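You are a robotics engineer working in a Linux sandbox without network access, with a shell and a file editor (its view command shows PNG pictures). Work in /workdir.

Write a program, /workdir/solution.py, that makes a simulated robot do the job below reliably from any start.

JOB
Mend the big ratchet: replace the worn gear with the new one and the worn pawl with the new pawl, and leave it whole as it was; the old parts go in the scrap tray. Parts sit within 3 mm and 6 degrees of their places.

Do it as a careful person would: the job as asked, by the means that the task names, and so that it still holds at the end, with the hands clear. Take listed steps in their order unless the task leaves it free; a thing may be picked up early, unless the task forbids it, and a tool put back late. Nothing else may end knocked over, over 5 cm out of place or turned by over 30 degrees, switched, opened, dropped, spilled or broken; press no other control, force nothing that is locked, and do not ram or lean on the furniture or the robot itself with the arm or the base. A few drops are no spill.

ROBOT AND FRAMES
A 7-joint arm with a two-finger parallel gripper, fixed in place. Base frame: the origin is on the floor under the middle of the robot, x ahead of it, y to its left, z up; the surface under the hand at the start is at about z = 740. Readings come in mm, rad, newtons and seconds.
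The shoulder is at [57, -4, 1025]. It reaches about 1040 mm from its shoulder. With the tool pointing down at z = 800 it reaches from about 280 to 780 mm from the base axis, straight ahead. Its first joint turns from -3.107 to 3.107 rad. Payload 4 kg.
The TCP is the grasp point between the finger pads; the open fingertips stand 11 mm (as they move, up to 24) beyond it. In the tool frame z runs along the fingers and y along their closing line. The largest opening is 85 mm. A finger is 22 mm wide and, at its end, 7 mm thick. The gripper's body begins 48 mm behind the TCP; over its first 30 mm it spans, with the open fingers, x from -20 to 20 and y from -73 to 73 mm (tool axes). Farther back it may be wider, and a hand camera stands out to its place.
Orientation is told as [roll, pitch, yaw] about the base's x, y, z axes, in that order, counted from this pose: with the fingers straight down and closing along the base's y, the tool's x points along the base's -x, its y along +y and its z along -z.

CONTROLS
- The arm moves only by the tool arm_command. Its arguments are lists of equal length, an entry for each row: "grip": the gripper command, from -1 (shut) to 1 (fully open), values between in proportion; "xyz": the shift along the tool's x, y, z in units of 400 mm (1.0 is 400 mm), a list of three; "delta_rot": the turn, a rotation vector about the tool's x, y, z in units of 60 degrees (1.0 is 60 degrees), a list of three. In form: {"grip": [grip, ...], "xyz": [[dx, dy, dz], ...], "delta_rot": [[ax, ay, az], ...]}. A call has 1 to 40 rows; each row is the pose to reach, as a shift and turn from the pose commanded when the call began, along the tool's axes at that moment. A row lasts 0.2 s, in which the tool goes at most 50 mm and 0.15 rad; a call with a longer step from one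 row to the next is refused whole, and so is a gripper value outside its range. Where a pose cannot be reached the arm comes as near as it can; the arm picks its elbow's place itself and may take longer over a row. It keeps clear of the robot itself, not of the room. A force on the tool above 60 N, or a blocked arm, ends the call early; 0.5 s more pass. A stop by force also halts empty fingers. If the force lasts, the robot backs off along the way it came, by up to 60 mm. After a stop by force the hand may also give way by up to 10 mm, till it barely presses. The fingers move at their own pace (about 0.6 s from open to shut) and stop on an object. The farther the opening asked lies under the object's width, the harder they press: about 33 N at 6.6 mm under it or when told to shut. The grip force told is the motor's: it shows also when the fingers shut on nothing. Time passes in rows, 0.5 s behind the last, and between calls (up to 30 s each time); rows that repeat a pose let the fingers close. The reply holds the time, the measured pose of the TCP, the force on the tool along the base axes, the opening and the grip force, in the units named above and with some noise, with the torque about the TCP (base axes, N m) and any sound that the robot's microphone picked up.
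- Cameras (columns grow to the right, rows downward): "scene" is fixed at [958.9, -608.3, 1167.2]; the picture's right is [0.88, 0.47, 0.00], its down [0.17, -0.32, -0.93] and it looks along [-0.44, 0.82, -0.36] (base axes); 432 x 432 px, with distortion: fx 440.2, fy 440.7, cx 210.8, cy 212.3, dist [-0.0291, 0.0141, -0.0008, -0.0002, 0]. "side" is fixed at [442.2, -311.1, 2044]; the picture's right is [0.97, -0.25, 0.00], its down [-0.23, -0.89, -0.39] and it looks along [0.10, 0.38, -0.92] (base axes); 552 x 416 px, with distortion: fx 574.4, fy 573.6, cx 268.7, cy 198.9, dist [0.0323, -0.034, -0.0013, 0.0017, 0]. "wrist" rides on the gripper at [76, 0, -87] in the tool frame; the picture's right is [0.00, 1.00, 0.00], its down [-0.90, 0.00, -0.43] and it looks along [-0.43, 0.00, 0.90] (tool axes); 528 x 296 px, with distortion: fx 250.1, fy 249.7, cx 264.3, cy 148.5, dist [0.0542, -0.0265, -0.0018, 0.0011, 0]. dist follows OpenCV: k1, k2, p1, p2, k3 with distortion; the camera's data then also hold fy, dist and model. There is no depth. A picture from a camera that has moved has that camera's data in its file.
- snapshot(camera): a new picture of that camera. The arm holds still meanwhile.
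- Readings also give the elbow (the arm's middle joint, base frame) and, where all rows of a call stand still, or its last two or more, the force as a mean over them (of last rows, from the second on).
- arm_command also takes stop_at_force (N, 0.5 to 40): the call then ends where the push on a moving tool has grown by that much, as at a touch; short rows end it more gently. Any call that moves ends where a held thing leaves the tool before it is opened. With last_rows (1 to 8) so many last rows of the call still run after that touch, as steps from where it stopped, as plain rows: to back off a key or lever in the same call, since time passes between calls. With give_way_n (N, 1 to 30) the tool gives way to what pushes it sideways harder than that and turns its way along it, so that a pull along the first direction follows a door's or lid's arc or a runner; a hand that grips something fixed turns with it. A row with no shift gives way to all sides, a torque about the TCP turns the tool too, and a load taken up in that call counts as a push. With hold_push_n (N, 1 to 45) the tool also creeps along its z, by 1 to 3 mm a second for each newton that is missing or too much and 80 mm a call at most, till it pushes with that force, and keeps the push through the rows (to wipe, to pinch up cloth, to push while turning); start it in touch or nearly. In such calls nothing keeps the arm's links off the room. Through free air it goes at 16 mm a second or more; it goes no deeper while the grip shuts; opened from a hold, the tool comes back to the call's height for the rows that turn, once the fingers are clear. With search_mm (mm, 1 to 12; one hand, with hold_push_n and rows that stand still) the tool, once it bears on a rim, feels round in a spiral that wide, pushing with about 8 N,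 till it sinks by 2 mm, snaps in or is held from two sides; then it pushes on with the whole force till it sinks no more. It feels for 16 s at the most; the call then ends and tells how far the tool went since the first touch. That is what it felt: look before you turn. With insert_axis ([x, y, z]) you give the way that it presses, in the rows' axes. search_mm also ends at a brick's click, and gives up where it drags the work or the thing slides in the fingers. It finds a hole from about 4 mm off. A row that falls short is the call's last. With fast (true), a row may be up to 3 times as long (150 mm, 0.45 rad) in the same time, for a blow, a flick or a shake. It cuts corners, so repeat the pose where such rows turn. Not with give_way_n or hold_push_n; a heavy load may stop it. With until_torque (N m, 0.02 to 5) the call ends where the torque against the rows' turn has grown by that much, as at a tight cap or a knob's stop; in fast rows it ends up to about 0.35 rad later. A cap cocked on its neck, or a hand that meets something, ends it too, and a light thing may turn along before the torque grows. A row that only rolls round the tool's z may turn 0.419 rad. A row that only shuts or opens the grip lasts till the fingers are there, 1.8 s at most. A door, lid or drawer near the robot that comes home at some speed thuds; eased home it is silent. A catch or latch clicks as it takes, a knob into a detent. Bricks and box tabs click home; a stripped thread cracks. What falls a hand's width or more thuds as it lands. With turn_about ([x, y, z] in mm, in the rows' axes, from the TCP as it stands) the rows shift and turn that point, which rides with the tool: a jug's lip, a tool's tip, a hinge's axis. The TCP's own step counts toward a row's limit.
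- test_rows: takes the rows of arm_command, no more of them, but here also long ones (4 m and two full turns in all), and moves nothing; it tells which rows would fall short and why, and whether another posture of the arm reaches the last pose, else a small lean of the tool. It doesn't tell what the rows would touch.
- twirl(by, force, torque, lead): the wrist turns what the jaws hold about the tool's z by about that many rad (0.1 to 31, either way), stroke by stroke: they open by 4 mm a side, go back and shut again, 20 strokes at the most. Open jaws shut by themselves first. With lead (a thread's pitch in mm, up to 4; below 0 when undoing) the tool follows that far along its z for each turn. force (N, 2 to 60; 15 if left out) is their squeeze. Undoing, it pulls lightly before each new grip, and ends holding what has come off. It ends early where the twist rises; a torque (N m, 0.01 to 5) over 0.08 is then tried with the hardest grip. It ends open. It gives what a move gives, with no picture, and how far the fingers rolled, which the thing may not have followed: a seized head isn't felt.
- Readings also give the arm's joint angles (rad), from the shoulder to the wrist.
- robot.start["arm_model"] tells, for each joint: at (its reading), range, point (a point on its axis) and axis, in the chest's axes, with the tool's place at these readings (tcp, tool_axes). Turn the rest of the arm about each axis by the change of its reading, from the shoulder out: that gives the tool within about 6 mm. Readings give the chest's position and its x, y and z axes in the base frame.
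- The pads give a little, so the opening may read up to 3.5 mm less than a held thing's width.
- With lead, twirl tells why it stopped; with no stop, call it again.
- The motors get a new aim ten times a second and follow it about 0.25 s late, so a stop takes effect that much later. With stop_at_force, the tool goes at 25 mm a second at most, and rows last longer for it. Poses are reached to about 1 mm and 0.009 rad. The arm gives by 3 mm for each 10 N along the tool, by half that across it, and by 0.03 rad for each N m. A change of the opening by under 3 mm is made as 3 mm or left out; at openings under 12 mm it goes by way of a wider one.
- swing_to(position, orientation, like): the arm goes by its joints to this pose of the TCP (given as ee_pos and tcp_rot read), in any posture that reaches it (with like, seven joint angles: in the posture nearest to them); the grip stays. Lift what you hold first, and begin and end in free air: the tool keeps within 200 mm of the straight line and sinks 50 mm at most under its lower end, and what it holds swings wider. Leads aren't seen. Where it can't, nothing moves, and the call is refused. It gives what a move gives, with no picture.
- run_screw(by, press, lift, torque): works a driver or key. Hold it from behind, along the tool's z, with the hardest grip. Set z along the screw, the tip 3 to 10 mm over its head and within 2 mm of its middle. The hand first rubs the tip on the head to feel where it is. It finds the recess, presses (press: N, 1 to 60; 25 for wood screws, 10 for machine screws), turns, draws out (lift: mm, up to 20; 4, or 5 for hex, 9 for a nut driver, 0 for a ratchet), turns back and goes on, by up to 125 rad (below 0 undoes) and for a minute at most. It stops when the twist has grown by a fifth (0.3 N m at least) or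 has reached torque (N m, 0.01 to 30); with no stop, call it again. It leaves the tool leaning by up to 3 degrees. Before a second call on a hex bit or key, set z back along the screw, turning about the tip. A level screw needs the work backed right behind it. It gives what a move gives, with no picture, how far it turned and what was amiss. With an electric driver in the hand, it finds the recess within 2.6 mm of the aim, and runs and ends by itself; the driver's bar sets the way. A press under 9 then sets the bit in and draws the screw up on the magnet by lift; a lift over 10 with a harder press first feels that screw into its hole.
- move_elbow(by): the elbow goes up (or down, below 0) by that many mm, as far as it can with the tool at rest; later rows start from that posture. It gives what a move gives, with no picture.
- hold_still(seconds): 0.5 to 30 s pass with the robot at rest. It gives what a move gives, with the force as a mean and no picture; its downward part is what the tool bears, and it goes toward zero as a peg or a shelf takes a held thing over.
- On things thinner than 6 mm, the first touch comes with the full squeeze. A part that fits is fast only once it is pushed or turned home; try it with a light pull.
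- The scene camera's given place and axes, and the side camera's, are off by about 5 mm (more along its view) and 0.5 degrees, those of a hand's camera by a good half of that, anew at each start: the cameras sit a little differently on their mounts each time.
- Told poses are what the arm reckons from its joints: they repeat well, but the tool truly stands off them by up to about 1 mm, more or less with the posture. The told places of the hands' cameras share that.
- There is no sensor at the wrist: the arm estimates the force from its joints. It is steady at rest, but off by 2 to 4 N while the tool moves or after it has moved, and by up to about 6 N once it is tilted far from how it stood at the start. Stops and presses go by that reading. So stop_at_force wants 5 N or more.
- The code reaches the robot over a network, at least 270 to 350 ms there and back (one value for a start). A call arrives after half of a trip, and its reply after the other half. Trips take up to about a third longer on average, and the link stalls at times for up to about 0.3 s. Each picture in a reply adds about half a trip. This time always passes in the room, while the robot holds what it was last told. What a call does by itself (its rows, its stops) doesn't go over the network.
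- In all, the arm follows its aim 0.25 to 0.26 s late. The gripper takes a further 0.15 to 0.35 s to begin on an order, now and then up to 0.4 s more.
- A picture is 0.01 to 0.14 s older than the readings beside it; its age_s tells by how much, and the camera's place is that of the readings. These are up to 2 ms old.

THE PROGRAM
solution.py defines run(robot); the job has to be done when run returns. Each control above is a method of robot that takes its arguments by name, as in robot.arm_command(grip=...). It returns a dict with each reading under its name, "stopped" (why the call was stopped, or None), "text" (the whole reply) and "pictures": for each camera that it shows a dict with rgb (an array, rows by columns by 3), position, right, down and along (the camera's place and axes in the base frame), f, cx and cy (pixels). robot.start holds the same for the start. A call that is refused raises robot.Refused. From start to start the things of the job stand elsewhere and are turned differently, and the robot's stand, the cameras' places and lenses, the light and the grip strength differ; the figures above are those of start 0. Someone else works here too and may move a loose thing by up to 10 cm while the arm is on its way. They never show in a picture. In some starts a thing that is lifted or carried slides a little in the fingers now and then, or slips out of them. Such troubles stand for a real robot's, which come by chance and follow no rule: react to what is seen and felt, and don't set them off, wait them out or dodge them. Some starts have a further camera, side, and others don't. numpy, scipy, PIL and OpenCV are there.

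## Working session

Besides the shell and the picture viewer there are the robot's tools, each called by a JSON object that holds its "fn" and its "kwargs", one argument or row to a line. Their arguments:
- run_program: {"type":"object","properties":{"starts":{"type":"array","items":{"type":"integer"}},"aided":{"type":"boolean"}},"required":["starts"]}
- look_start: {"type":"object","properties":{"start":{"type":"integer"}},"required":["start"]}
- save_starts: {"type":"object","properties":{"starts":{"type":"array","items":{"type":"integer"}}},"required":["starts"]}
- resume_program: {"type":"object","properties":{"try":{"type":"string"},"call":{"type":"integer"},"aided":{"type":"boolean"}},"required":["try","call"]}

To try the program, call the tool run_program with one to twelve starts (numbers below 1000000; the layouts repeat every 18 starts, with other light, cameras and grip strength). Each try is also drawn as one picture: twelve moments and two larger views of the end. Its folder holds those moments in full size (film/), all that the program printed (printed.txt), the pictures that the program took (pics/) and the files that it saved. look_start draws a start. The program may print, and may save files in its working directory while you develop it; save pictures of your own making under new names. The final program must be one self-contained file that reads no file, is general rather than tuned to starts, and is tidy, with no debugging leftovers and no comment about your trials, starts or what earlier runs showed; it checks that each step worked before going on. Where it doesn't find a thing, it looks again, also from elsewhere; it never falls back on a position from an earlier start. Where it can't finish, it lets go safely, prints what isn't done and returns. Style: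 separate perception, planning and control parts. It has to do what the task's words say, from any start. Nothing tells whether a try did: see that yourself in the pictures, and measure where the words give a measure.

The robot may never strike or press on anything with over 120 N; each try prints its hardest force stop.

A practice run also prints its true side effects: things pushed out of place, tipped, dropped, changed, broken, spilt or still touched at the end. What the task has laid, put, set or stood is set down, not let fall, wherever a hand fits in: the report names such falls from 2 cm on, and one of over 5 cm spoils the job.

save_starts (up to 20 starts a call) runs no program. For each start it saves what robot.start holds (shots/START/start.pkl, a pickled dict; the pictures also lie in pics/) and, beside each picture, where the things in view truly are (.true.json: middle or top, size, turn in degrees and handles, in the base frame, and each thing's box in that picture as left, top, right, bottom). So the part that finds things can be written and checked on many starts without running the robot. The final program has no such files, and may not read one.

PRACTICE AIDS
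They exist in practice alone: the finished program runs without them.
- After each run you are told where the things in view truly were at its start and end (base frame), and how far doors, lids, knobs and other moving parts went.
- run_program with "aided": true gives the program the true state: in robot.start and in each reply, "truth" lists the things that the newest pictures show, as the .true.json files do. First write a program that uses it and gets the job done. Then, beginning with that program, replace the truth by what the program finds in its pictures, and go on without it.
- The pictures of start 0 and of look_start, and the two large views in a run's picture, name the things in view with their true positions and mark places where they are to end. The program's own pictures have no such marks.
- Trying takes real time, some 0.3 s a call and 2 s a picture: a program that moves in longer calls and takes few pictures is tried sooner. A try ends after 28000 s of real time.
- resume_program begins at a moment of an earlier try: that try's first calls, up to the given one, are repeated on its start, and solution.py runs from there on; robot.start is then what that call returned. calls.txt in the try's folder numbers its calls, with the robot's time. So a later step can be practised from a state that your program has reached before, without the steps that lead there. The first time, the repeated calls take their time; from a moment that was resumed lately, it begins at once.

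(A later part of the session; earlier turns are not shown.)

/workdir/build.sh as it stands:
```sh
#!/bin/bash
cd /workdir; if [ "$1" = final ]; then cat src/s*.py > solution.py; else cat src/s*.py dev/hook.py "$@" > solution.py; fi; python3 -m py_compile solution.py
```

View /workdir/runs/029_start33/film.png

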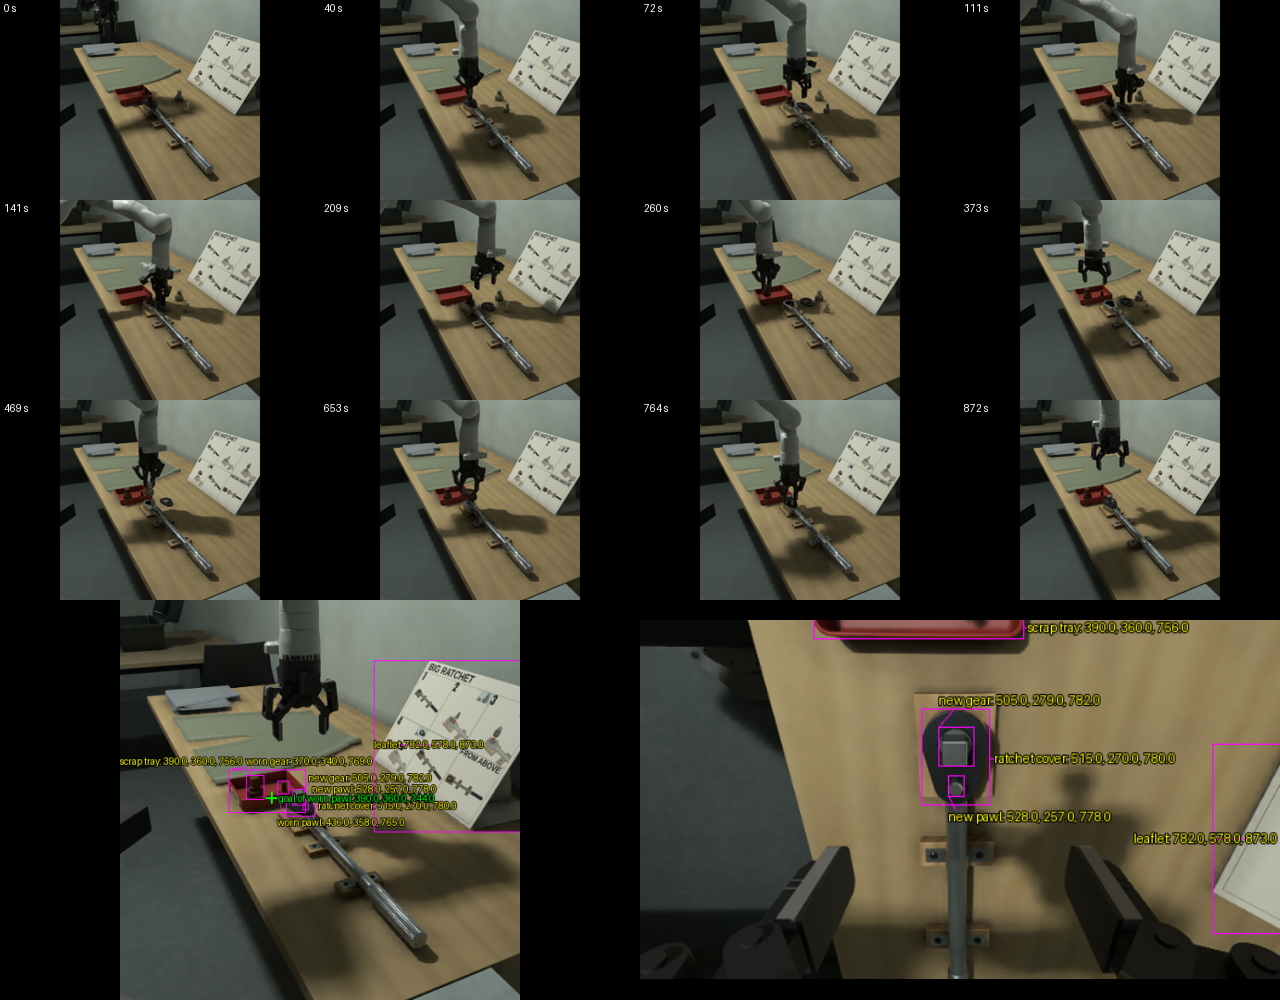

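{"fn": "run_program", "kwargs": {
  "starts": [1000,1001,1002,1003,1004,1005,1006,1007,1008,1009,1010,1011]
}}

```text
start 1000: the program ran to its end; ended at 320 s after 131 calls; force stops 0; side effects: none; picture: runs/030_start1000/film.png
truly, at the start (base frame, mm): new pawl middle [414.0, 377.0, 761.0], turned -177.0 degrees; new gear middle [520.0, 405.0, 765.0], turned 80.0 degrees; ratchet cover middle [373.0, 270.0, 780.0], turned -45.0 degrees; worn gear middle [364.0, 279.0, 782.0], turned -45.0 degrees; worn pawl middle [386.0, 257.0, 778.0], turned -45.0 degrees; scrap tray top [247.0, 361.0, 744.0], turned -45.0 degrees
truly, at the end (base frame, mm): new pawl middle [387.0, 257.0, 778.0], turned -43.0 degrees; new gear middle [365.0, 280.0, 782.0], turned 45.0 degrees; ratchet cover middle [373.0, 270.0, 780.0], turned -45.0 degrees; worn gear middle [229.0, 340.0, 769.0], turned -30.0 degrees; worn pawl middle [270.0, 384.0, 765.0], turned -30.0 degrees; scrap tray top [247.0, 361.0, 744.0], turned -45.0 degrees; scrap tray middle [247.0, 361.0, 756.0], turned -45.0 degrees; leaflet middle [708.0, 494.0, 873.0], turned -47.0 degrees
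Setback: the held thing left the tool
The ratchet is mended.

start 1001: the program ran to its end; ended at 294 s after 123 calls; force stops 0; side effects: none; picture: runs/030_start1001/film.png
truly, at the start (base frame, mm): new pawl middle [218.0, 498.0, 761.0], turned 36.0 degrees; new gear middle [358.0, 551.0, 765.0], turned -16.0 degrees; ratchet cover middle [273.0, 405.0, 780.0], turned 0.0 degrees; worn gear middle [260.0, 405.0, 782.0], turned 0.0 degrees; worn pawl middle [292.0, 405.0, 778.0], turned 0.0 degrees; scrap tray top [120.0, 380.0, 744.0], turned 0.0 degrees; scrap tray middle [120.0, 380.0, 756.0], turned 0.0 degrees
truly, at the end (base frame, mm): new pawl middle [291.0, 405.0, 778.0], turned 0.0 degrees; new gear middle [260.0, 406.0, 782.0], turned -90.0 degrees; ratchet cover middle [273.0, 405.0, 780.0], turned 0.0 degrees; worn gear middle [121.0, 411.0, 769.0], turned 0.0 degrees; worn pawl middle [121.0, 351.0, 765.0], turned 0.0 degrees; scrap tray top [120.0, 380.0, 744.0], turned 0.0 degrees; scrap tray middle [120.0, 380.0, 756.0], turned 0.0 degrees; leaflet middle [304.0, 781.0, 873.0], turned -10.0 degrees
The ratchet is mended.

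start 1002: the program ran to its end; ended at 289 s after 117 calls; force stops 0; side effects: none; picture: runs/030_start1002/film.png
truly, at the start (base frame, mm): new pawl middle [473.0, 317.0, 761.0], turned -16.0 degrees; new gear middle [478.0, 412.0, 765.0], turned -122.0 degrees; ratchet cover middle [409.0, 235.0, 780.0], turned -45.0 degrees; worn gear middle [399.0, 244.0, 782.0], turned -45.0 degrees; worn pawl middle [422.0, 222.0, 778.0], turned -45.0 degrees; scrap tray top [283.0, 325.0, 744.0], turned -45.0 degrees; scrap tray middle [283.0, 325.0, 756.0], turned -45.0 degrees
truly, at the end (base frame, mm): new pawl middle [422.0, 222.0, 778.0], turned -46.0 degrees; new gear middle [400.0, 244.0, 782.0], turned -44.0 degrees; ratchet cover middle [409.0, 235.0, 780.0], turned -45.0 degrees; worn gear middle [264.0, 305.0, 769.0], turned -30.0 degrees; worn pawl middle [305.0, 347.0, 765.0], turned -30.0 degrees; scrap tray top [283.0, 325.0, 744.0], turned -45.0 degrees; scrap tray middle [283.0, 325.0, 756.0], turned -45.0 degrees; leaflet middle [723.0, 411.0, 873.0], turned -44.0 degrees
The ratchet is mended.

start 1003: the program ran to its end; ended at 307 s after 128 calls; force stops 0; side effects: none; picture: runs/030_start1003/film.png
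truly, at the start (base frame, mm): new pawl middle [602.0, 347.0, 761.0], turned -49.0 degrees; new gear middle [445.0, 489.0, 765.0], turned -61.0 degrees; ratchet cover middle [515.0, 270.0, 780.0], turned -45.0 degrees; worn gear middle [506.0, 279.0, 782.0], turned -45.0 degrees; worn pawl middle [528.0, 257.0, 778.0], turned -45.0 degrees; scrap tray top [389.0, 361.0, 744.0], turned -45.0 degrees; scrap tray middle [389.0, 361.0, 756.0], turned -45.0 degrees; leaflet middle [799.0, 438.0, 873.0], turned -56.0 degrees
truly, at the end (base frame, mm): new pawl middle [528.0, 258.0, 778.0], turned -46.0 degrees; new gear middle [506.0, 280.0, 782.0], turned -135.0 degrees; ratchet cover middle [515.0, 270.0, 780.0], turned -45.0 degrees; worn gear middle [371.0, 340.0, 769.0], turned -30.0 degrees; worn pawl middle [415.0, 380.0, 765.0], turned -31.0 degrees; scrap tray top [389.0, 361.0, 744.0], turned -45.0 degrees; scrap tray middle [389.0, 361.0, 756.0], turned -45.0 degrees; leaflet middle [799.0, 438.0, 873.0], turned -56.0 degrees
Setback: the held thing left the tool
The ratchet is mended.

start 1004: the program ran to its end; ended at 281 s after 120 calls; force stops 0; side effects: none; picture: runs/030_start1004/film.png
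truly, at the start (base frame, mm): new pawl middle [540.0, 327.0, 761.0], turned -16.0 degrees; new gear middle [493.0, 382.0, 765.0], turned 125.0 degrees; ratchet cover middle [479.0, 235.0, 780.0], turned -45.0 degrees; worn gear middle [470.0, 244.0, 782.0], turned -45.0 degrees; worn pawl middle [492.0, 222.0, 778.0], turned -45.0 degrees; scrap tray top [353.0, 325.0, 744.0], turned -45.0 degrees; scrap tray middle [353.0, 325.0, 756.0], turned -45.0 degrees
truly, at the end (base frame, mm): new pawl middle [493.0, 221.0, 778.0], turned -45.0 degrees; new gear middle [470.0, 245.0, 782.0], turned 45.0 degrees; ratchet cover middle [479.0, 235.0, 780.0], turned -45.0 degrees; worn gear middle [335.0, 305.0, 769.0], turned -60.0 degrees; worn pawl middle [378.0, 346.0, 765.0], turned -60.0 degrees; scrap tray top [354.0, 325.0, 744.0], turned -45.0 degrees; scrap tray middle [354.0, 325.0, 756.0], turned -45.0 degrees; leaflet middle [796.0, 438.0, 873.0], turned -34.0 degrees
The ratchet is mended.

start 1005: the program ran to its end; ended at 281 s after 118 calls; force stops 0; side effects: none; picture: runs/030_start1005/film.png
truly, at the start (base frame, mm): new pawl middle [660.0, 315.0, 761.0], turned -19.0 degrees; new gear middle [597.0, 415.0, 765.0], turned -72.0 degrees; ratchet cover middle [515.0, 270.0, 780.0], turned -45.0 degrees; worn gear middle [506.0, 279.0, 782.0], turned -45.0 degrees; worn pawl middle [528.0, 257.0, 778.0], turned -45.0 degrees; scrap tray top [389.0, 361.0, 744.0], turned -45.0 degrees; scrap tray middle [389.0, 361.0, 756.0], turned -45.0 degrees
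truly, at the end (base frame, mm): new pawl middle [528.0, 257.0, 778.0], turned -46.0 degrees; new gear middle [506.0, 280.0, 782.0], turned -135.0 degrees; ratchet cover middle [515.0, 270.0, 780.0], turned -45.0 degrees; worn gear middle [370.0, 339.0, 769.0], turned -30.0 degrees; worn pawl middle [412.0, 382.0, 765.0], turned -30.0 degrees; scrap tray top [389.0, 361.0, 744.0], turned -45.0 degrees; scrap tray middle [389.0, 361.0, 756.0], turned -45.0 degrees; leaflet middle [782.0, 578.0, 873.0], turned -48.0 degrees
The ratchet is mended.

start 1006: the program ran to its end; ended at 295 s after 121 calls; force stops 0; side effects: none; picture: runs/030_start1006/film.png
truly, at the start (base frame, mm): new pawl middle [640.0, 226.0, 761.0], turned -131.0 degrees; new gear middle [507.0, 455.0, 765.0], turned -126.0 degrees; ratchet cover middle [550.0, 235.0, 780.0], turned -45.0 degrees; worn gear middle [541.0, 244.0, 782.0], turned -45.0 degrees; worn pawl middle [563.0, 222.0, 778.0], turned -45.0 degrees; scrap tray top [424.0, 325.0, 744.0], turned -45.0 degrees
truly, at the end (base frame, mm): new pawl middle [564.0, 221.0, 778.0], turned -45.0 degrees; new gear middle [541.0, 244.0, 782.0], turned -45.0 degrees; ratchet cover middle [550.0, 235.0, 780.0], turned -46.0 degrees; worn gear middle [406.0, 306.0, 769.0], turned -60.0 degrees; worn pawl middle [450.0, 346.0, 765.0], turned -60.0 degrees; scrap tray top [424.0, 325.0, 744.0], turned -45.0 degrees; scrap tray middle [424.0, 325.0, 756.0], turned -45.0 degrees; leaflet middle [849.0, 421.0, 873.0], turned -32.0 degrees
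The ratchet is mended.

start 1007: the program ran to its end; ended at 342 s after 138 calls; force stops 0; side effects: none; picture: runs/030_start1007/film.png
truly, at the start (base frame, mm): new pawl middle [707.0, 336.0, 761.0], turned 76.0 degrees; new gear middle [651.0, 313.0, 765.0], turned 49.0 degrees; ratchet cover middle [515.0, 270.0, 780.0], turned -45.0 degrees; worn gear middle [506.0, 279.0, 782.0], turned -45.0 degrees; worn pawl middle [528.0, 257.0, 778.0], turned -45.0 degrees; scrap tray top [389.0, 361.0, 744.0], turned -45.0 degrees
truly, at the end (base frame, mm): new pawl middle [528.0, 257.0, 778.0], turned -44.0 degrees; new gear middle [506.0, 279.0, 782.0], turned 135.0 degrees; ratchet cover middle [515.0, 270.0, 780.0], turned -45.0 degrees; worn gear middle [370.0, 340.0, 769.0], turned -30.0 degrees; worn pawl middle [413.0, 382.0, 765.0], turned -30.0 degrees; scrap tray top [389.0, 361.0, 744.0], turned -45.0 degrees; scrap tray middle [389.0, 361.0, 756.0], turned -45.0 degrees; leaflet middle [758.0, 588.0, 873.0], turned -45.0 degrees
The ratchet is mended.

start 1008: the program ran to its end; ended at 303 s after 125 calls; force stops 0; side effects: none; picture: runs/030_start1008/film.png
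truly, at the start (base frame, mm): new pawl middle [553.0, 202.0, 761.0], turned -145.0 degrees; new gear middle [507.0, 455.0, 765.0], turned -103.0 degrees; ratchet cover middle [479.0, 164.0, 780.0], turned -45.0 degrees; worn gear middle [470.0, 173.0, 782.0], turned -45.0 degrees; worn pawl middle [492.0, 151.0, 778.0], turned -45.0 degrees; scrap tray top [354.0, 255.0, 744.0], turned -45.0 degrees
truly, at the end (base frame, mm): new pawl middle [493.0, 151.0, 778.0], turned -45.0 degrees; new gear middle [471.0, 174.0, 782.0], turned -135.0 degrees; ratchet cover middle [479.0, 164.0, 780.0], turned -45.0 degrees; worn gear middle [334.0, 235.0, 769.0], turned -30.0 degrees; worn pawl middle [376.0, 278.0, 765.0], turned -30.0 degrees; scrap tray top [354.0, 255.0, 744.0], turned -45.0 degrees; scrap tray middle [354.0, 255.0, 756.0], turned -45.0 degrees; leaflet middle [822.0, 403.0, 873.0], turned -44.0 degrees
The ratchet is mended.

start 1009: the program ran to its end; ended at 315 s after 126 calls; force stops 0; side effects: none; picture: runs/030_start1009/film.png
truly, at the start (base frame, mm): new pawl middle [663.0, 401.0, 761.0], turned 106.0 degrees; new gear middle [520.0, 497.0, 765.0], turned 90.0 degrees; ratchet cover middle [550.0, 306.0, 780.0], turned -45.0 degrees; worn gear middle [541.0, 315.0, 782.0], turned -45.0 degrees; worn pawl middle [563.0, 292.0, 778.0], turned -45.0 degrees; scrap tray top [424.0, 396.0, 744.0], turned -45.0 degrees; scrap tray middle [424.0, 396.0, 756.0], turned -45.0 degrees
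truly, at the end (base frame, mm): new pawl middle [564.0, 293.0, 778.0], turned -44.0 degrees; new gear middle [541.0, 315.0, 782.0], turned 45.0 degrees; ratchet cover middle [550.0, 306.0, 780.0], turned -45.0 degrees; worn gear middle [406.0, 375.0, 769.0], turned -30.0 degrees; worn pawl middle [447.0, 418.0, 765.0], turned -30.0 degrees; scrap tray top [424.0, 396.0, 744.0], turned -45.0 degrees; scrap tray middle [424.0, 396.0, 756.0], turned -45.0 degrees; leaflet middle [896.0, 532.0, 873.0], turned -49.0 degrees
The ratchet is mended.

start 1010: the program ran to its end; ended at 290 s after 124 calls; force stops 0; side effects: none; picture: runs/030_start1010/film.png
truly, at the start (base frame, mm): new pawl middle [644.0, 110.0, 761.0], turned -137.0 degrees; new gear middle [537.0, 338.0, 765.0], turned -67.0 degrees; ratchet cover middle [479.0, 164.0, 780.0], turned -45.0 degrees; worn gear middle [470.0, 173.0, 782.0], turned -45.0 degrees; worn pawl middle [492.0, 151.0, 778.0], turned -45.0 degrees; scrap tray top [354.0, 255.0, 744.0], turned -45.0 degrees; scrap tray middle [354.0, 255.0, 756.0], turned -45.0 degrees; work shorts middle [158.0, 653.0, 743.0], its own corners (two of the hem, then the upper outer ends) [[214.0, 260.0, 746.0], [-235.0, 709.0, 746.0], [188.0, 964.0, 747.0], [466.0, 685.0, 750.0]], the middle of its top edge [329.0, 824.0, 743.0], 100% lying open
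truly, at the end (base frame, mm): new pawl middle [493.0, 151.0, 778.0], turned -45.0 degrees; new gear middle [470.0, 174.0, 782.0], turned -135.0 degrees; ratchet cover middle [479.0, 164.0, 780.0], turned -45.0 degrees; worn gear middle [335.0, 232.0, 769.0], turned -30.0 degrees; worn pawl middle [375.0, 276.0, 765.0], turned -30.0 degrees; scrap tray top [354.0, 255.0, 744.0], turned -45.0 degrees; scrap tray middle [354.0, 255.0, 756.0], turned -45.0 degrees; leaflet middle [765.0, 449.0, 873.0], turned -44.0 degrees
The ratchet is mended.

start 1011: the program ran to its end; ended at 311 s after 128 calls; force stops 0; side effects: none; picture: runs/030_start1011/film.png
truly, at the start (base frame, mm): new pawl middle [477.0, 544.0, 761.0], turned -9.0 degrees; new gear middle [462.0, 362.0, 765.0], turned -22.0 degrees; ratchet cover middle [409.0, 306.0, 780.0], turned -45.0 degrees; worn gear middle [399.0, 315.0, 782.0], turned -45.0 degrees; worn pawl middle [422.0, 292.0, 778.0], turned -45.0 degrees; scrap tray top [283.0, 396.0, 744.0], turned -45.0 degrees
truly, at the end (base frame, mm): new pawl middle [422.0, 292.0, 778.0], turned -45.0 degrees; new gear middle [400.0, 315.0, 782.0], turned 45.0 degrees; ratchet cover middle [409.0, 306.0, 780.0], turned -45.0 degrees; worn gear middle [264.0, 376.0, 769.0], turned -30.0 degrees; worn pawl middle [307.0, 417.0, 765.0], turned -30.0 degrees; scrap tray top [283.0, 396.0, 744.0], turned -45.0 degrees; scrap tray middle [283.0, 396.0, 756.0], turned -45.0 degrees; leaflet middle [714.0, 547.0, 873.0], turned -42.0 degrees
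The ratchet is mended.
```

View /workdir/runs/030_start1000/film.png

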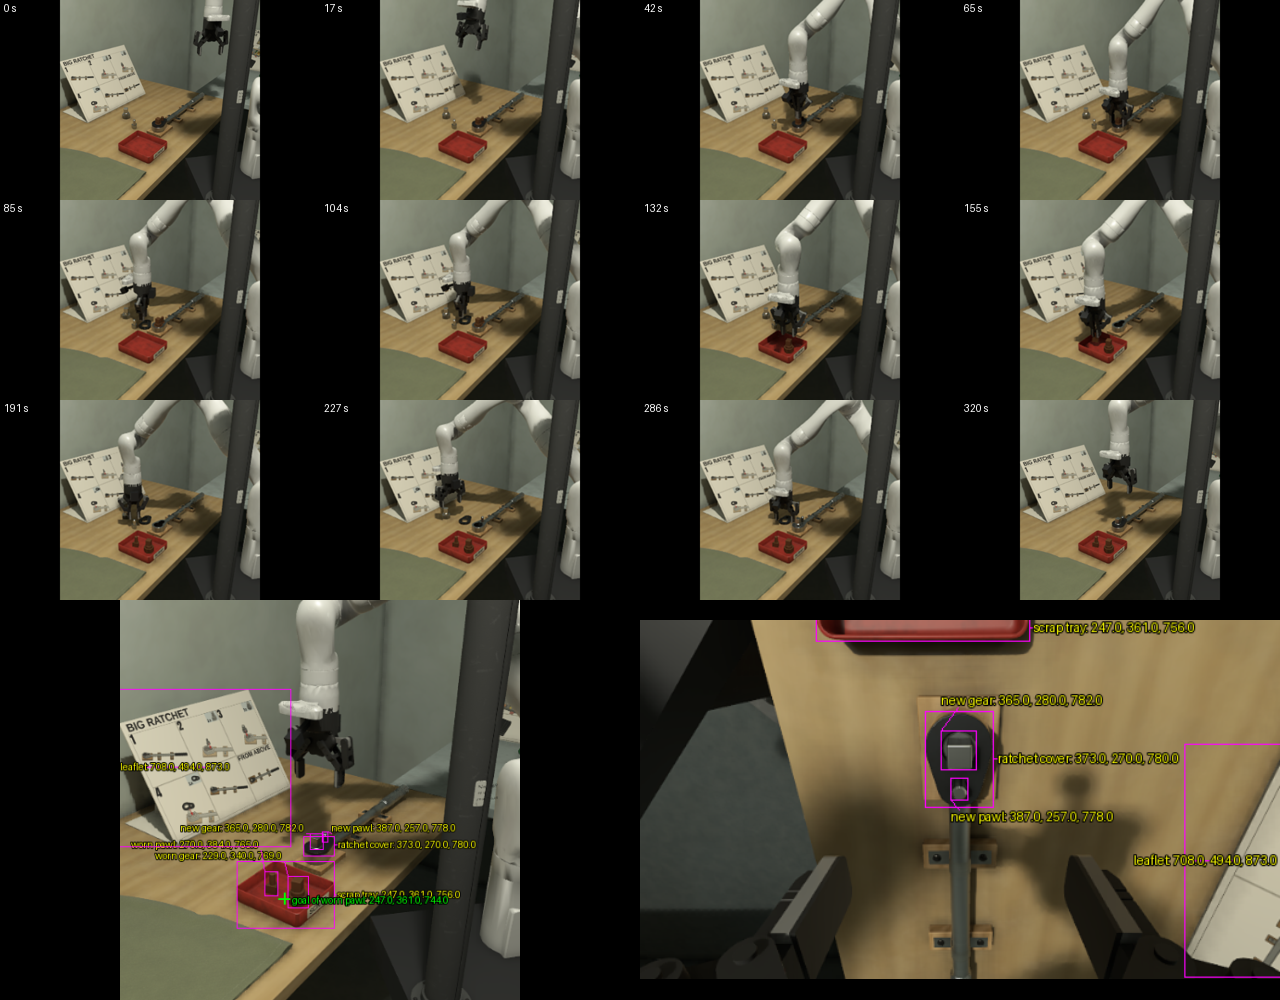

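```bash
cd /workdir; cp solution.py solution_final1.py; ls runs/030_start1000 runs/030_start1000/film; ls runs/030_start1000/pics | wc -l; head -c 1500 runs/030_start1000/calls.txt; echo; tail -12 runs/030_start1000/calls.txt | cut -c1-200
```

```text
runs/030_start1000:
calls.txt
film
film.png
pics
printed.txt
solution.py

runs/030_start1000/film:
00_0s.png
01_17s.png
02_42s.png
03_65s.png
04_85s.png
05_104s.png
06_132s.png
07_155s.png
08_191s.png
09_227s.png
10_286s.png
11_320s.png
52
1 1.4 s arm_command
2 5.1 s arm_command
3 5.5 s snapshot
4 12.1 s arm_command
5 12.5 s snapshot
6 17.3 s arm_command
7 17.7 s snapshot
8 23.8 s arm_command
9 25.7 s arm_command
10 26.1 s snapshot
11 30.6 s arm_command
12 31.0 s snapshot
13 35.5 s arm_command
14 35.8 s snapshot
15 38.4 s arm_command
16 42.0 s arm_command
17 43.3 s arm_command
18 53.3 s arm_command
19 55.4 s arm_command
20 57.0 s arm_command
21 58.3 s arm_command
22 59.6 s arm_command
23 62.7 s arm_command
24 64.9 s arm_command
25 69.4 s arm_command
26 72.5 s arm_command
27 72.8 s snapshot
28 78.0 s arm_command
29 78.4 s snapshot
30 82.5 s arm_command
31 82.9 s snapshot
32 85.4 s arm_command
33 87.1 s arm_command
34 90.2 s arm_command
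35 92.5 s arm_command
36 95.4 s arm_command
37 96.7 s arm_command
38 98.0 s arm_command
39 100.6 s arm_command
40 102.6 s arm_command
41 104.5 s arm_command
42 104.9 s snapshot
43 109.0 s arm_command
44 111.4 s arm_command
45 113.1 s arm_command
46 116.2 s arm_command
47 118.5 s arm_command
48 123.6 s arm_command
49 124.8 s arm_command
50 128.1 s arm_command
51 130.2 s arm_command
52 132.1 s arm_command
53 132.4 s snapshot
54 135.4 s arm_command
55 137.8 s arm_command
56 139.4 s arm_command
57 140.7 s arm_command
58 141.9 s arm_command
59 145.0 s arm_command
60 147.2 s arm_command
61 152.5 s arm_command
62 153.8 s arm_command
63 155.1 s arm_command
64 158.4 s arm_command
65 160.4 s arm_command
66 162.2 s arm_command
67 162.6 s snapshot
68 167.4 s arm_command
69 167.8 s snapshot
70
120 297.7 s arm_command
121 299.8 s arm_command
122 301.7 s arm_command
123 303.9 s arm_command
124 306.0 s arm_command
125 309.8 s arm_command
126 311.2 s arm_command
127 312.5 s arm_command
128 313.7 s arm_command
129 315.5 s arm_command
130 317.4 s arm_command
131 319.4 s arm_command
```

{"fn": "run_program", "kwargs": {
  "starts": [2020,2021,2022,2023,2024,2025,2026,2027,2028,2029,2030,2031]
}}

```text
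start 2020: the program ran to its end; ended at 292 s after 124 calls; force stops 0; side effects: none; picture: runs/031_start2020/film.png
truly, at the start (base frame, mm): new pawl middle [568.0, 140.0, 761.0], turned -44.0 degrees; new gear middle [563.0, 293.0, 765.0], turned -146.0 degrees; ratchet cover middle [479.0, 164.0, 780.0], turned -45.0 degrees; worn gear middle [470.0, 173.0, 782.0], turned -45.0 degrees; worn pawl middle [492.0, 151.0, 778.0], turned -45.0 degrees; scrap tray top [354.0, 255.0, 744.0], turned -45.0 degrees; scrap tray middle [354.0, 255.0, 756.0], turned -45.0 degrees; work shorts middle [158.0, 653.0, 743.0], its own corners (two of the hem, then the upper outer ends) [[214.0, 260.0, 746.0], [-235.0, 709.0, 746.0], [188.0, 964.0, 747.0], [466.0, 685.0, 750.0]], the middle of its top edge [329.0, 824.0, 743.0], 100% lying open
truly, at the end (base frame, mm): new pawl middle [493.0, 151.0, 778.0], turned -45.0 degrees; new gear middle [471.0, 174.0, 782.0], turned 135.0 degrees; ratchet cover middle [479.0, 164.0, 780.0], turned -45.0 degrees; worn gear middle [335.0, 232.0, 769.0], turned -60.0 degrees; worn pawl middle [376.0, 276.0, 765.0], turned -61.0 degrees; scrap tray top [354.0, 255.0, 744.0], turned -45.0 degrees; scrap tray middle [354.0, 255.0, 756.0], turned -45.0 degrees; leaflet middle [809.0, 382.0, 873.0], turned -45.0 degrees
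The ratchet is mended.

start 2021: the program ran to its end; ended at 328 s after 138 calls; force stops 0; side effects: none; picture: runs/031_start2021/film.png
truly, at the start (base frame, mm): new pawl middle [517.0, 359.0, 761.0], turned -1.0 degrees; new gear middle [554.0, 286.0, 765.0], turned 33.0 degrees; ratchet cover middle [409.0, 305.0, 780.0], turned -45.0 degrees; worn gear middle [400.0, 315.0, 782.0], turned -45.0 degrees; worn pawl middle [422.0, 292.0, 778.0], turned -45.0 degrees; scrap tray top [283.0, 396.0, 744.0], turned -45.0 degrees
truly, at the end (base frame, mm): new pawl middle [422.0, 293.0, 778.0], turned -46.0 degrees; new gear middle [399.0, 315.0, 782.0], turned -45.0 degrees; ratchet cover middle [409.0, 305.0, 780.0], turned -45.0 degrees; worn gear middle [265.0, 376.0, 769.0], turned -60.0 degrees; worn pawl middle [308.0, 418.0, 765.0], turned -60.0 degrees; scrap tray top [283.0, 396.0, 744.0], turned -45.0 degrees; scrap tray middle [283.0, 396.0, 756.0], turned -45.0 degrees; leaflet middle [560.0, 556.0, 873.0], turned -34.0 degrees
Setback: the held thing left the tool
The ratchet is mended.

start 2022: the program ran to its end; ended at 280 s after 121 calls; force stops 0; side effects: none; picture: runs/031_start2022/film.png
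truly, at the start (base frame, mm): new pawl middle [640.0, 280.0, 761.0], turned -113.0 degrees; new gear middle [452.0, 508.0, 765.0], turned -96.0 degrees; ratchet cover middle [479.0, 305.0, 780.0], turned -45.0 degrees; worn gear middle [470.0, 315.0, 782.0], turned -45.0 degrees; worn pawl middle [492.0, 292.0, 778.0], turned -45.0 degrees; scrap tray top [354.0, 396.0, 744.0], turned -45.0 degrees; scrap tray middle [354.0, 396.0, 756.0], turned -45.0 degrees; leaflet middle [770.0, 467.0, 873.0], turned -33.0 degrees
truly, at the end (base frame, mm): new pawl middle [492.0, 292.0, 778.0], turned -45.0 degrees; new gear middle [470.0, 315.0, 782.0], turned -45.0 degrees; ratchet cover middle [479.0, 305.0, 780.0], turned -45.0 degrees; worn gear middle [335.0, 375.0, 769.0], turned -30.0 degrees; worn pawl middle [377.0, 416.0, 765.0], turned -30.0 degrees; scrap tray top [354.0, 396.0, 744.0], turned -45.0 degrees; scrap tray middle [354.0, 396.0, 756.0], turned -45.0 degrees; leaflet middle [770.0, 467.0, 873.0], turned -33.0 degrees
The ratchet is mended.

start 2023: the program ran to its end; ended at 276 s after 118 calls; force stops 0; side effects: none; picture: runs/031_start2023/film.png
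truly, at the start (base frame, mm): new pawl middle [612.0, 208.0, 761.0], turned -178.0 degrees; new gear middle [542.0, 338.0, 765.0], turned 149.0 degrees; ratchet cover middle [479.0, 235.0, 780.0], turned -45.0 degrees; worn gear middle [470.0, 244.0, 782.0], turned -45.0 degrees; worn pawl middle [492.0, 222.0, 778.0], turned -45.0 degrees; scrap tray top [353.0, 325.0, 744.0], turned -45.0 degrees; scrap tray middle [353.0, 325.0, 756.0], turned -45.0 degrees
truly, at the end (base frame, mm): new pawl middle [493.0, 221.0, 778.0], turned -45.0 degrees; new gear middle [470.0, 244.0, 782.0], turned -136.0 degrees; ratchet cover middle [479.0, 235.0, 780.0], turned -46.0 degrees; worn gear middle [336.0, 305.0, 769.0], turned -60.0 degrees; worn pawl middle [379.0, 346.0, 765.0], turned -60.0 degrees; scrap tray top [354.0, 325.0, 744.0], turned -45.0 degrees; scrap tray middle [354.0, 325.0, 756.0], turned -45.0 degrees; leaflet middle [773.0, 454.0, 873.0], turned -49.0 degrees
The ratchet is mended.

start 2024: the program ran to its end; ended at 292 s after 121 calls; force stops 0; side effects: none; picture: runs/031_start2024/film.png
truly, at the start (base frame, mm): new pawl middle [478.0, 412.0, 761.0], turned -76.0 degrees; new gear middle [341.0, 213.0, 765.0], turned 43.0 degrees; ratchet cover middle [373.0, 270.0, 780.0], turned -45.0 degrees; worn gear middle [364.0, 279.0, 782.0], turned -45.0 degrees; worn pawl middle [386.0, 257.0, 778.0], turned -45.0 degrees; scrap tray top [247.0, 361.0, 744.0], turned -45.0 degrees; scrap tray middle [247.0, 361.0, 756.0], turned -45.0 degrees; leaflet middle [735.0, 427.0, 873.0], turned -50.0 degrees
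truly, at the end (base frame, mm): new pawl middle [387.0, 257.0, 778.0], turned -45.0 degrees; new gear middle [365.0, 280.0, 782.0], turned -45.0 degrees; ratchet cover middle [373.0, 270.0, 780.0], turned -46.0 degrees; worn gear middle [229.0, 341.0, 769.0], turned -60.0 degrees; worn pawl middle [271.0, 383.0, 765.0], turned -60.0 degrees; scrap tray top [247.0, 361.0, 744.0], turned -45.0 degrees; scrap tray middle [247.0, 361.0, 756.0], turned -45.0 degrees; leaflet middle [735.0, 427.0, 873.0], turned -50.0 degrees
The ratchet is mended.

start 2025: the program ran to its end; ended at 310 s after 128 calls; force stops 0; side effects: none; picture: runs/031_start2025/film.png
truly, at the start (base frame, mm): new pawl middle [362.0, 292.0, 761.0], turned 75.0 degrees; new gear middle [343.0, 162.0, 765.0], turned -123.0 degrees; ratchet cover middle [409.0, 235.0, 780.0], turned -45.0 degrees; worn gear middle [399.0, 244.0, 782.0], turned -45.0 degrees; worn pawl middle [422.0, 222.0, 778.0], turned -45.0 degrees; scrap tray top [445.0, 380.0, 744.0], turned -122.0 degrees
truly, at the end (base frame, mm): new pawl middle [421.0, 222.0, 778.0], turned -46.0 degrees; new gear middle [399.0, 245.0, 782.0], turned 135.0 degrees; ratchet cover middle [409.0, 235.0, 780.0], turned -45.0 degrees; worn gear middle [423.0, 397.0, 769.0], turned -60.0 degrees; worn pawl middle [473.0, 364.0, 765.0], turned -60.0 degrees; scrap tray top [445.0, 380.0, 744.0], turned -122.0 degrees; scrap tray middle [445.0, 380.0, 756.0], turned -122.0 degrees; leaflet middle [733.0, 438.0, 873.0], turned -44.0 degrees
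The ratchet is mended.

start 2026: the program ran to its end; ended at 285 s after 123 calls; force stops 0; side effects: none; picture: runs/031_start2026/film.png
truly, at the start (base frame, mm): new pawl middle [414.0, 377.0, 761.0], turned -177.0 degrees; new gear middle [520.0, 405.0, 765.0], turned 80.0 degrees; ratchet cover middle [373.0, 270.0, 780.0], turned -45.0 degrees; worn gear middle [364.0, 279.0, 782.0], turned -45.0 degrees; worn pawl middle [386.0, 257.0, 778.0], turned -45.0 degrees; scrap tray top [247.0, 361.0, 744.0], turned -45.0 degrees
truly, at the end (base frame, mm): new pawl middle [387.0, 256.0, 778.0], turned -44.0 degrees; new gear middle [365.0, 279.0, 782.0], turned 45.0 degrees; ratchet cover middle [373.0, 270.0, 780.0], turned -46.0 degrees; worn gear middle [230.0, 340.0, 769.0], turned -60.0 degrees; worn pawl middle [272.0, 382.0, 765.0], turned -59.0 degrees; scrap tray top [247.0, 361.0, 744.0], turned -45.0 degrees; scrap tray middle [247.0, 361.0, 756.0], turned -45.0 degrees; leaflet middle [708.0, 494.0, 873.0], turned -47.0 degrees
The ratchet is mended.

start 2027: the program ran to its end; ended at 286 s after 125 calls; force stops 0; side effects: none; picture: runs/031_start2027/film.png
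truly, at the start (base frame, mm): new pawl middle [218.0, 498.0, 761.0], turned 36.0 degrees; new gear middle [358.0, 551.0, 765.0], turned -16.0 degrees; ratchet cover middle [273.0, 405.0, 780.0], turned 0.0 degrees; worn gear middle [260.0, 405.0, 782.0], turned 0.0 degrees; worn pawl middle [292.0, 405.0, 778.0], turned 0.0 degrees; scrap tray top [120.0, 380.0, 744.0], turned 0.0 degrees; scrap tray middle [120.0, 380.0, 756.0], turned 0.0 degrees; work shorts middle [-300.0, 523.0, 743.0], its own corners (two of the hem, then the upper outer ends) [[17.0, 285.0, 746.0], [-617.0, 285.0, 746.0], [-498.0, 765.0, 747.0], [-105.0, 764.0, 750.0]], the middle of its top edge [-300.0, 765.0, 743.0], 100% lying open
truly, at the end (base frame, mm): new pawl middle [292.0, 405.0, 778.0], turned -1.0 degrees; new gear middle [260.0, 406.0, 782.0], turned -91.0 degrees; ratchet cover middle [273.0, 405.0, 780.0], turned 0.0 degrees; worn gear middle [122.0, 411.0, 769.0], turned 0.0 degrees; worn pawl middle [120.0, 351.0, 765.0], turned 0.0 degrees; scrap tray top [120.0, 380.0, 744.0], turned 0.0 degrees; scrap tray middle [120.0, 380.0, 756.0], turned 0.0 degrees; leaflet middle [304.0, 781.0, 873.0], turned -10.0 degrees
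The ratchet is mended.

start 2028: the program ran to its end; ended at 362 s after 146 calls; force stops 0; side effects: none; picture: runs/031_start2028/film.png
truly, at the start (base frame, mm): new pawl middle [473.0, 317.0, 761.0], turned -16.0 degrees; new gear middle [478.0, 412.0, 765.0], turned -122.0 degrees; ratchet cover middle [409.0, 235.0, 780.0], turned -45.0 degrees; worn gear middle [400.0, 244.0, 782.0], turned -45.0 degrees; worn pawl middle [422.0, 222.0, 778.0], turned -45.0 degrees; scrap tray top [283.0, 325.0, 744.0], turned -45.0 degrees
truly, at the end (base frame, mm): new pawl middle [422.0, 222.0, 778.0], turned -45.0 degrees; new gear middle [399.0, 244.0, 782.0], turned -45.0 degrees; ratchet cover middle [409.0, 235.0, 780.0], turned -45.0 degrees; worn gear middle [264.0, 305.0, 769.0], turned -60.0 degrees; worn pawl middle [304.0, 350.0, 765.0], turned -60.0 degrees; scrap tray top [283.0, 325.0, 744.0], turned -45.0 degrees; scrap tray middle [283.0, 325.0, 756.0], turned -45.0 degrees; leaflet middle [723.0, 411.0, 873.0], turned -44.0 degrees
Setback: the new pawl does not sit right
The ratchet is mended.

start 2029: the program ran to its end; ended at 385 s after 157 calls; force stops 0; side effects: none; picture: runs/031_start2029/film.png
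truly, at the start (base frame, mm): new pawl middle [602.0, 347.0, 761.0], turned -49.0 degrees; new gear middle [445.0, 489.0, 765.0], turned -61.0 degrees; ratchet cover middle [515.0, 270.0, 780.0], turned -45.0 degrees; worn gear middle [506.0, 279.0, 782.0], turned -45.0 degrees; worn pawl middle [528.0, 257.0, 778.0], turned -45.0 degrees; scrap tray top [389.0, 361.0, 744.0], turned -45.0 degrees
truly, at the end (base frame, mm): new pawl middle [527.0, 257.0, 778.0], turned -46.0 degrees; new gear middle [506.0, 279.0, 782.0], turned -45.0 degrees; ratchet cover middle [515.0, 270.0, 780.0], turned -45.0 degrees; worn gear middle [370.0, 340.0, 769.0], turned -60.0 degrees; worn pawl middle [413.0, 381.0, 765.0], turned -60.0 degrees; scrap tray top [389.0, 361.0, 744.0], turned -45.0 degrees; scrap tray middle [389.0, 361.0, 756.0], turned -45.0 degrees; leaflet middle [799.0, 438.0, 873.0], turned -56.0 degrees
Setback: the held thing left the tool
Setback: the held thing left the tool
The ratchet is mended.

start 2030: the program ran to its end; ended at 316 s after 130 calls; force stops 0; side effects: none; picture: runs/031_start2030/film.png
truly, at the start (base frame, mm): new pawl middle [540.0, 327.0, 761.0], turned -16.0 degrees; new gear middle [493.0, 382.0, 765.0], turned 125.0 degrees; ratchet cover middle [479.0, 235.0, 780.0], turned -45.0 degrees; worn gear middle [470.0, 244.0, 782.0], turned -45.0 degrees; worn pawl middle [492.0, 222.0, 778.0], turned -45.0 degrees; scrap tray top [354.0, 325.0, 744.0], turned -45.0 degrees; scrap tray middle [354.0, 325.0, 756.0], turned -45.0 degrees; work shorts middle [158.0, 723.0, 743.0], its own corners (two of the hem, then the upper outer ends) [[214.0, 331.0, 746.0], [-235.0, 779.0, 746.0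], [188.0, 1034.0, 747.0], [466.0, 756.0, 750.0]], the middle of its top edge [329.0, 894.0, 743.0], 100% lying open
truly, at the end (base frame, mm): new pawl middle [493.0, 222.0, 778.0], turned -45.0 degrees; new gear middle [470.0, 245.0, 782.0], turned 45.0 degrees; ratchet cover middle [479.0, 235.0, 780.0], turned -46.0 degrees; worn gear middle [335.0, 305.0, 769.0], turned -60.0 degrees; worn pawl middle [376.0, 349.0, 765.0], turned -60.0 degrees; scrap tray top [354.0, 325.0, 744.0], turned -45.0 degrees; scrap tray middle [354.0, 325.0, 756.0], turned -45.0 degrees; leaflet middle [797.0, 438.0, 873.0], turned -34.0 degrees
The ratchet is mended.

start 2031: the program ran to its end; ended at 301 s after 123 calls; force stops 0; side effects: none; picture: runs/031_start2031/film.png
truly, at the start (base frame, mm): new pawl middle [660.0, 315.0, 761.0], turned -19.0 degrees; new gear middle [597.0, 415.0, 765.0], turned -72.0 degrees; ratchet cover middle [515.0, 270.0, 780.0], turned -45.0 degrees; worn gear middle [506.0, 279.0, 782.0], turned -45.0 degrees; worn pawl middle [528.0, 257.0, 778.0], turned -45.0 degrees; scrap tray top [389.0, 361.0, 744.0], turned -45.0 degrees
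truly, at the end (base frame, mm): new pawl middle [528.0, 257.0, 778.0], turned -46.0 degrees; new gear middle [505.0, 280.0, 782.0], turned -135.0 degrees; ratchet cover middle [515.0, 270.0, 780.0], turned -45.0 degrees; worn gear middle [371.0, 339.0, 769.0], turned -30.0 degrees; worn pawl middle [415.0, 379.0, 765.0], turned -30.0 degrees; scrap tray top [389.0, 361.0, 744.0], turned -45.0 degrees; scrap tray middle [389.0, 361.0, 756.0], turned -45.0 degrees; leaflet middle [782.0, 578.0, 873.0], turned -48.0 degrees
The ratchet is mended.
```

```bash
cd /workdir; ls runs/030_start1004/pics | grep png | tr '\n' ' '; python3 - <<'E'
import cv2,glob,numpy as np
fs=sorted(glob.glob('/workdir/runs/030_start1004/pics/*wrist.png'))
fs=fs[-12:]
ims=[cv2.imread(f) for f in fs]
t=[cv2.resize(i[20:200,174:354],None,fx=1.8,fy=1.8,interpolation=cv2.INTER_CUBIC) for i in ims]
cv2.imwrite('/workdir/dev/gear_close.png',np.vstack([np.hstack(t[i:i+4]) for i in (0,4,8)]))
E
```

```text
000_scene.png 000_side.png 000_wrist.png 003_wrist.png 006_wrist.png 009_wrist.png 012_wrist.png 014_wrist.png 017_wrist.png 036_wrist.png 053_wrist.png 068_wrist.png 070_wrist.png 073_wrist.png 076_wrist.png 078_wrist.png 081_wrist.png 098_wrist.png 100_wrist.png 103_wrist.png 121_wrist.png 123_wrist.png 125_wrist.png 
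```

View /workdir/dev/gear_close.png

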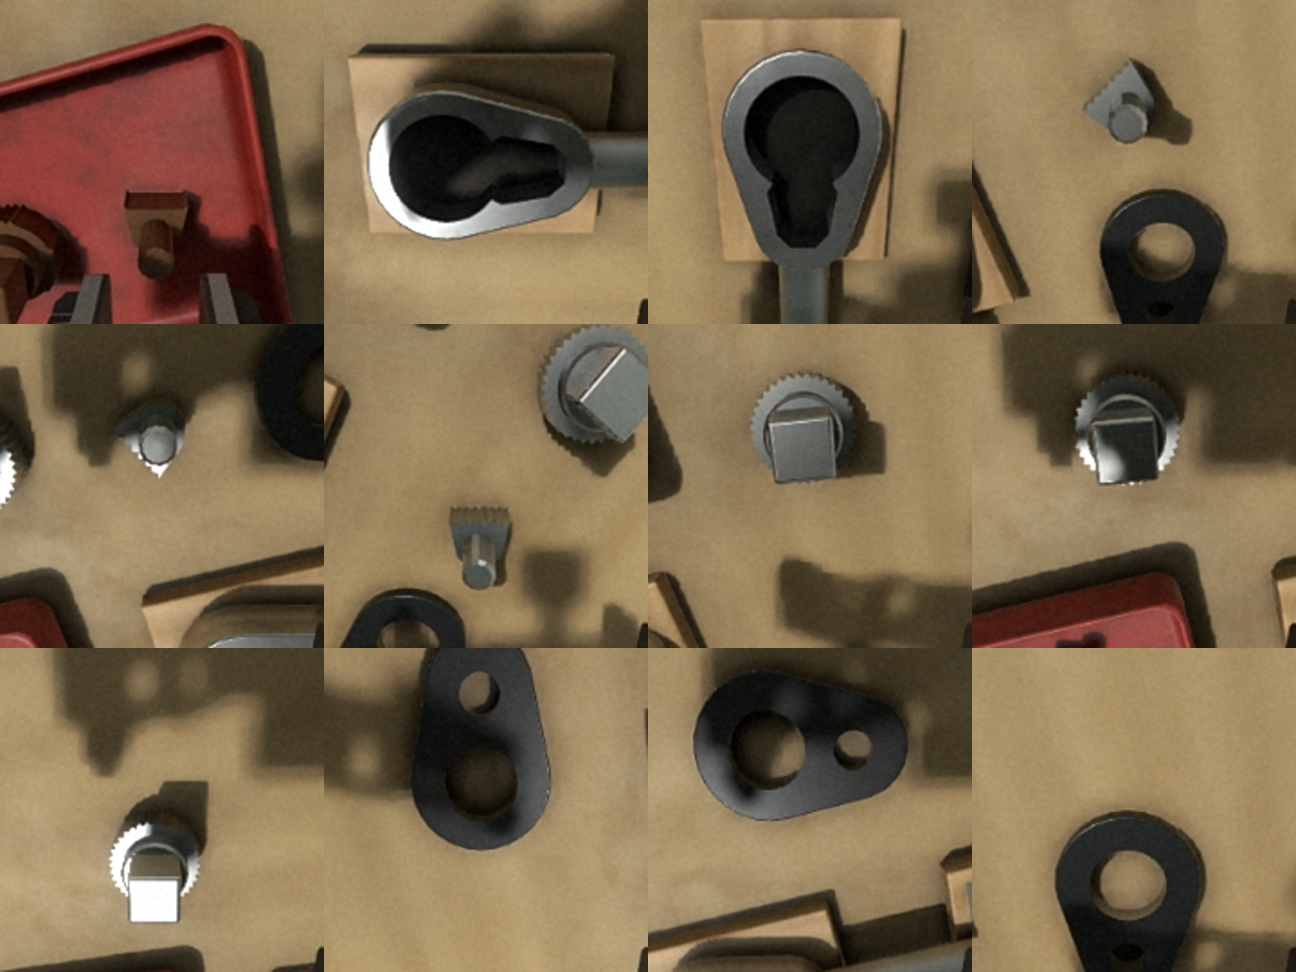

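```bash
cd /workdir; ls runs/031_start2028/pics | grep png | tr '\n' ' '; echo; sed -n 55,110p runs/031_start2028/calls.txt | tr '\n' ';' | sed 's/arm_command/a/g'; echo; ls runs/031_start2028/film
```

```text
000_scene.png 000_side.png 000_wrist.png 006_wrist.png 009_wrist.png 012_wrist.png 016_wrist.png 019_wrist.png 021_wrist.png 042_wrist.png 057_wrist.png 074_wrist.png 076_wrist.png 079_wrist.png 081_wrist.png 084_wrist.png 086_wrist.png 103_wrist.png 106_wrist.png 108_wrist.png 112_wrist.png 116_wrist.png 132_wrist.png 135_wrist.png 137_wrist.png 154_wrist.png 156_wrist.png 159_wrist.png 
55 137.8 s snapshot;56 142.0 s a;57 142.3 s snapshot;58 146.9 s a;59 147.2 s snapshot;60 150.2 s a;61 150.5 s snapshot;62 155.4 s a;63 155.8 s snapshot;64 162.4 s a;65 162.8 s snapshot;66 165.2 s a;67 166.9 s a;68 170.0 s a;69 172.5 s a;70 176.4 s a;71 177.6 s a;72 182.6 s a;73 184.7 s a;74 186.6 s a;75 188.3 s a;76 190.8 s a;77 192.0 s a;78 194.1 s a;79 194.5 s snapshot;80 199.0 s a;81 199.4 s snapshot;82 203.4 s a;83 203.7 s snapshot;84 209.7 s a;85 211.6 s a;86 212.0 s snapshot;87 225.8 s a;88 229.3 s a;89 229.6 s snapshot;90 232.2 s a;91 233.8 s a;92 236.9 s a;93 239.2 s a;94 242.1 s a;95 243.4 s a;96 248.3 s a;97 250.4 s a;98 252.2 s a;99 253.9 s a;100 257.5 s a;101 258.8 s a;102 261.9 s a;103 262.2 s snapshot;104 266.9 s a;105 267.3 s snapshot;106 270.7 s a;107 271.0 s snapshot;108 273.6 s a;109 275.4 s a;110 276.6 s a;
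00_0s.png
01_26s.png
02_50s.png
03_73s.png
04_93s.png
05_114s.png
06_147s.png
07_176s.png
08_210s.png
09_252s.png
10_318s.png
11_362s.png
```

```bash
cd /workdir; python3 - <<'E'
import cv2,glob,numpy as np
fs=['runs/031_start2028/pics/%03d_wrist.png'%n for n in (81,84,86,103,106,108,112,116)]
t=[]
for f in fs:
    i=cv2.resize(cv2.imread(f)[10:260,139:389],None,fx=1.35,fy=1.35,interpolation=cv2.INTER_CUBIC)
    i=(255*(i/255.)**0.7).astype(np.uint8)
    cv2.putText(i,f[-13:-10],(5,20),0,0.7,(0,255,255),2); t.append(i)
cv2.imwrite('dev/p2028.png',np.vstack([np.hstack(t[i:i+4]) for i in (0,4)]))
E
```

```text
(no output)
```

View /workdir/dev/p2028.png

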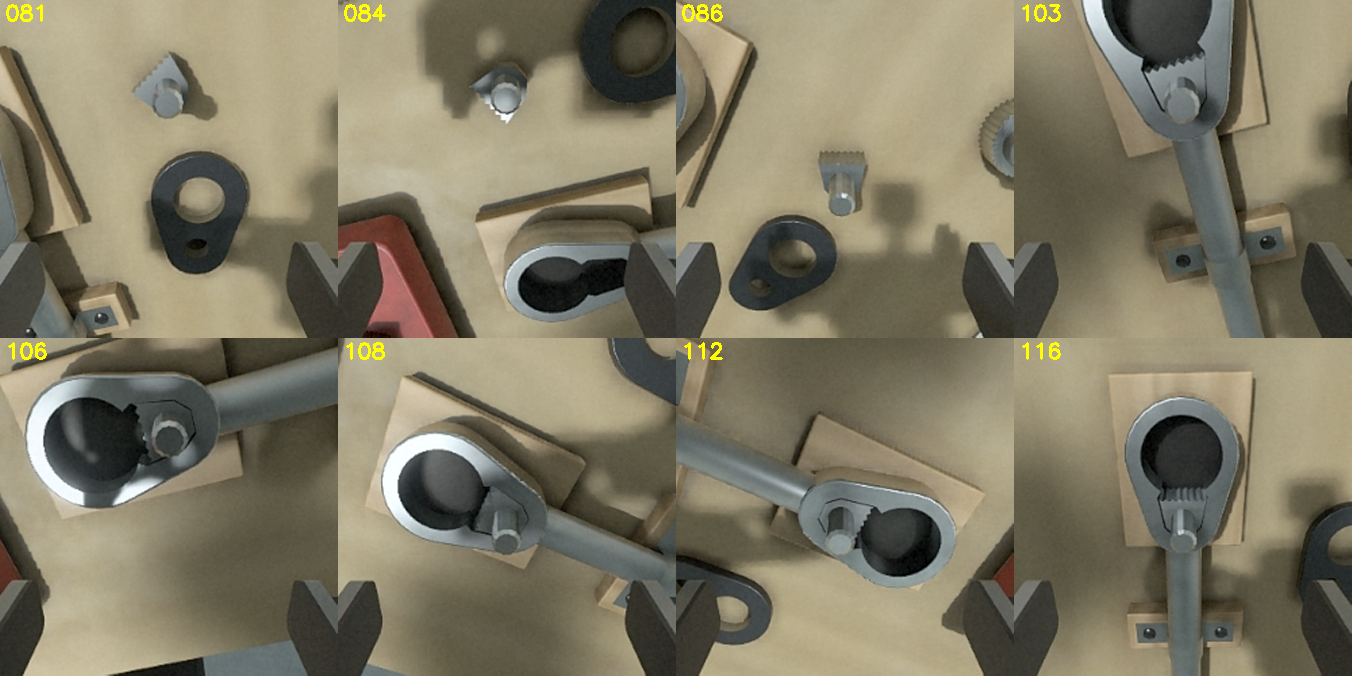

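```bash
cd /workdir; ./build.sh && echo built
```

```text
built
```

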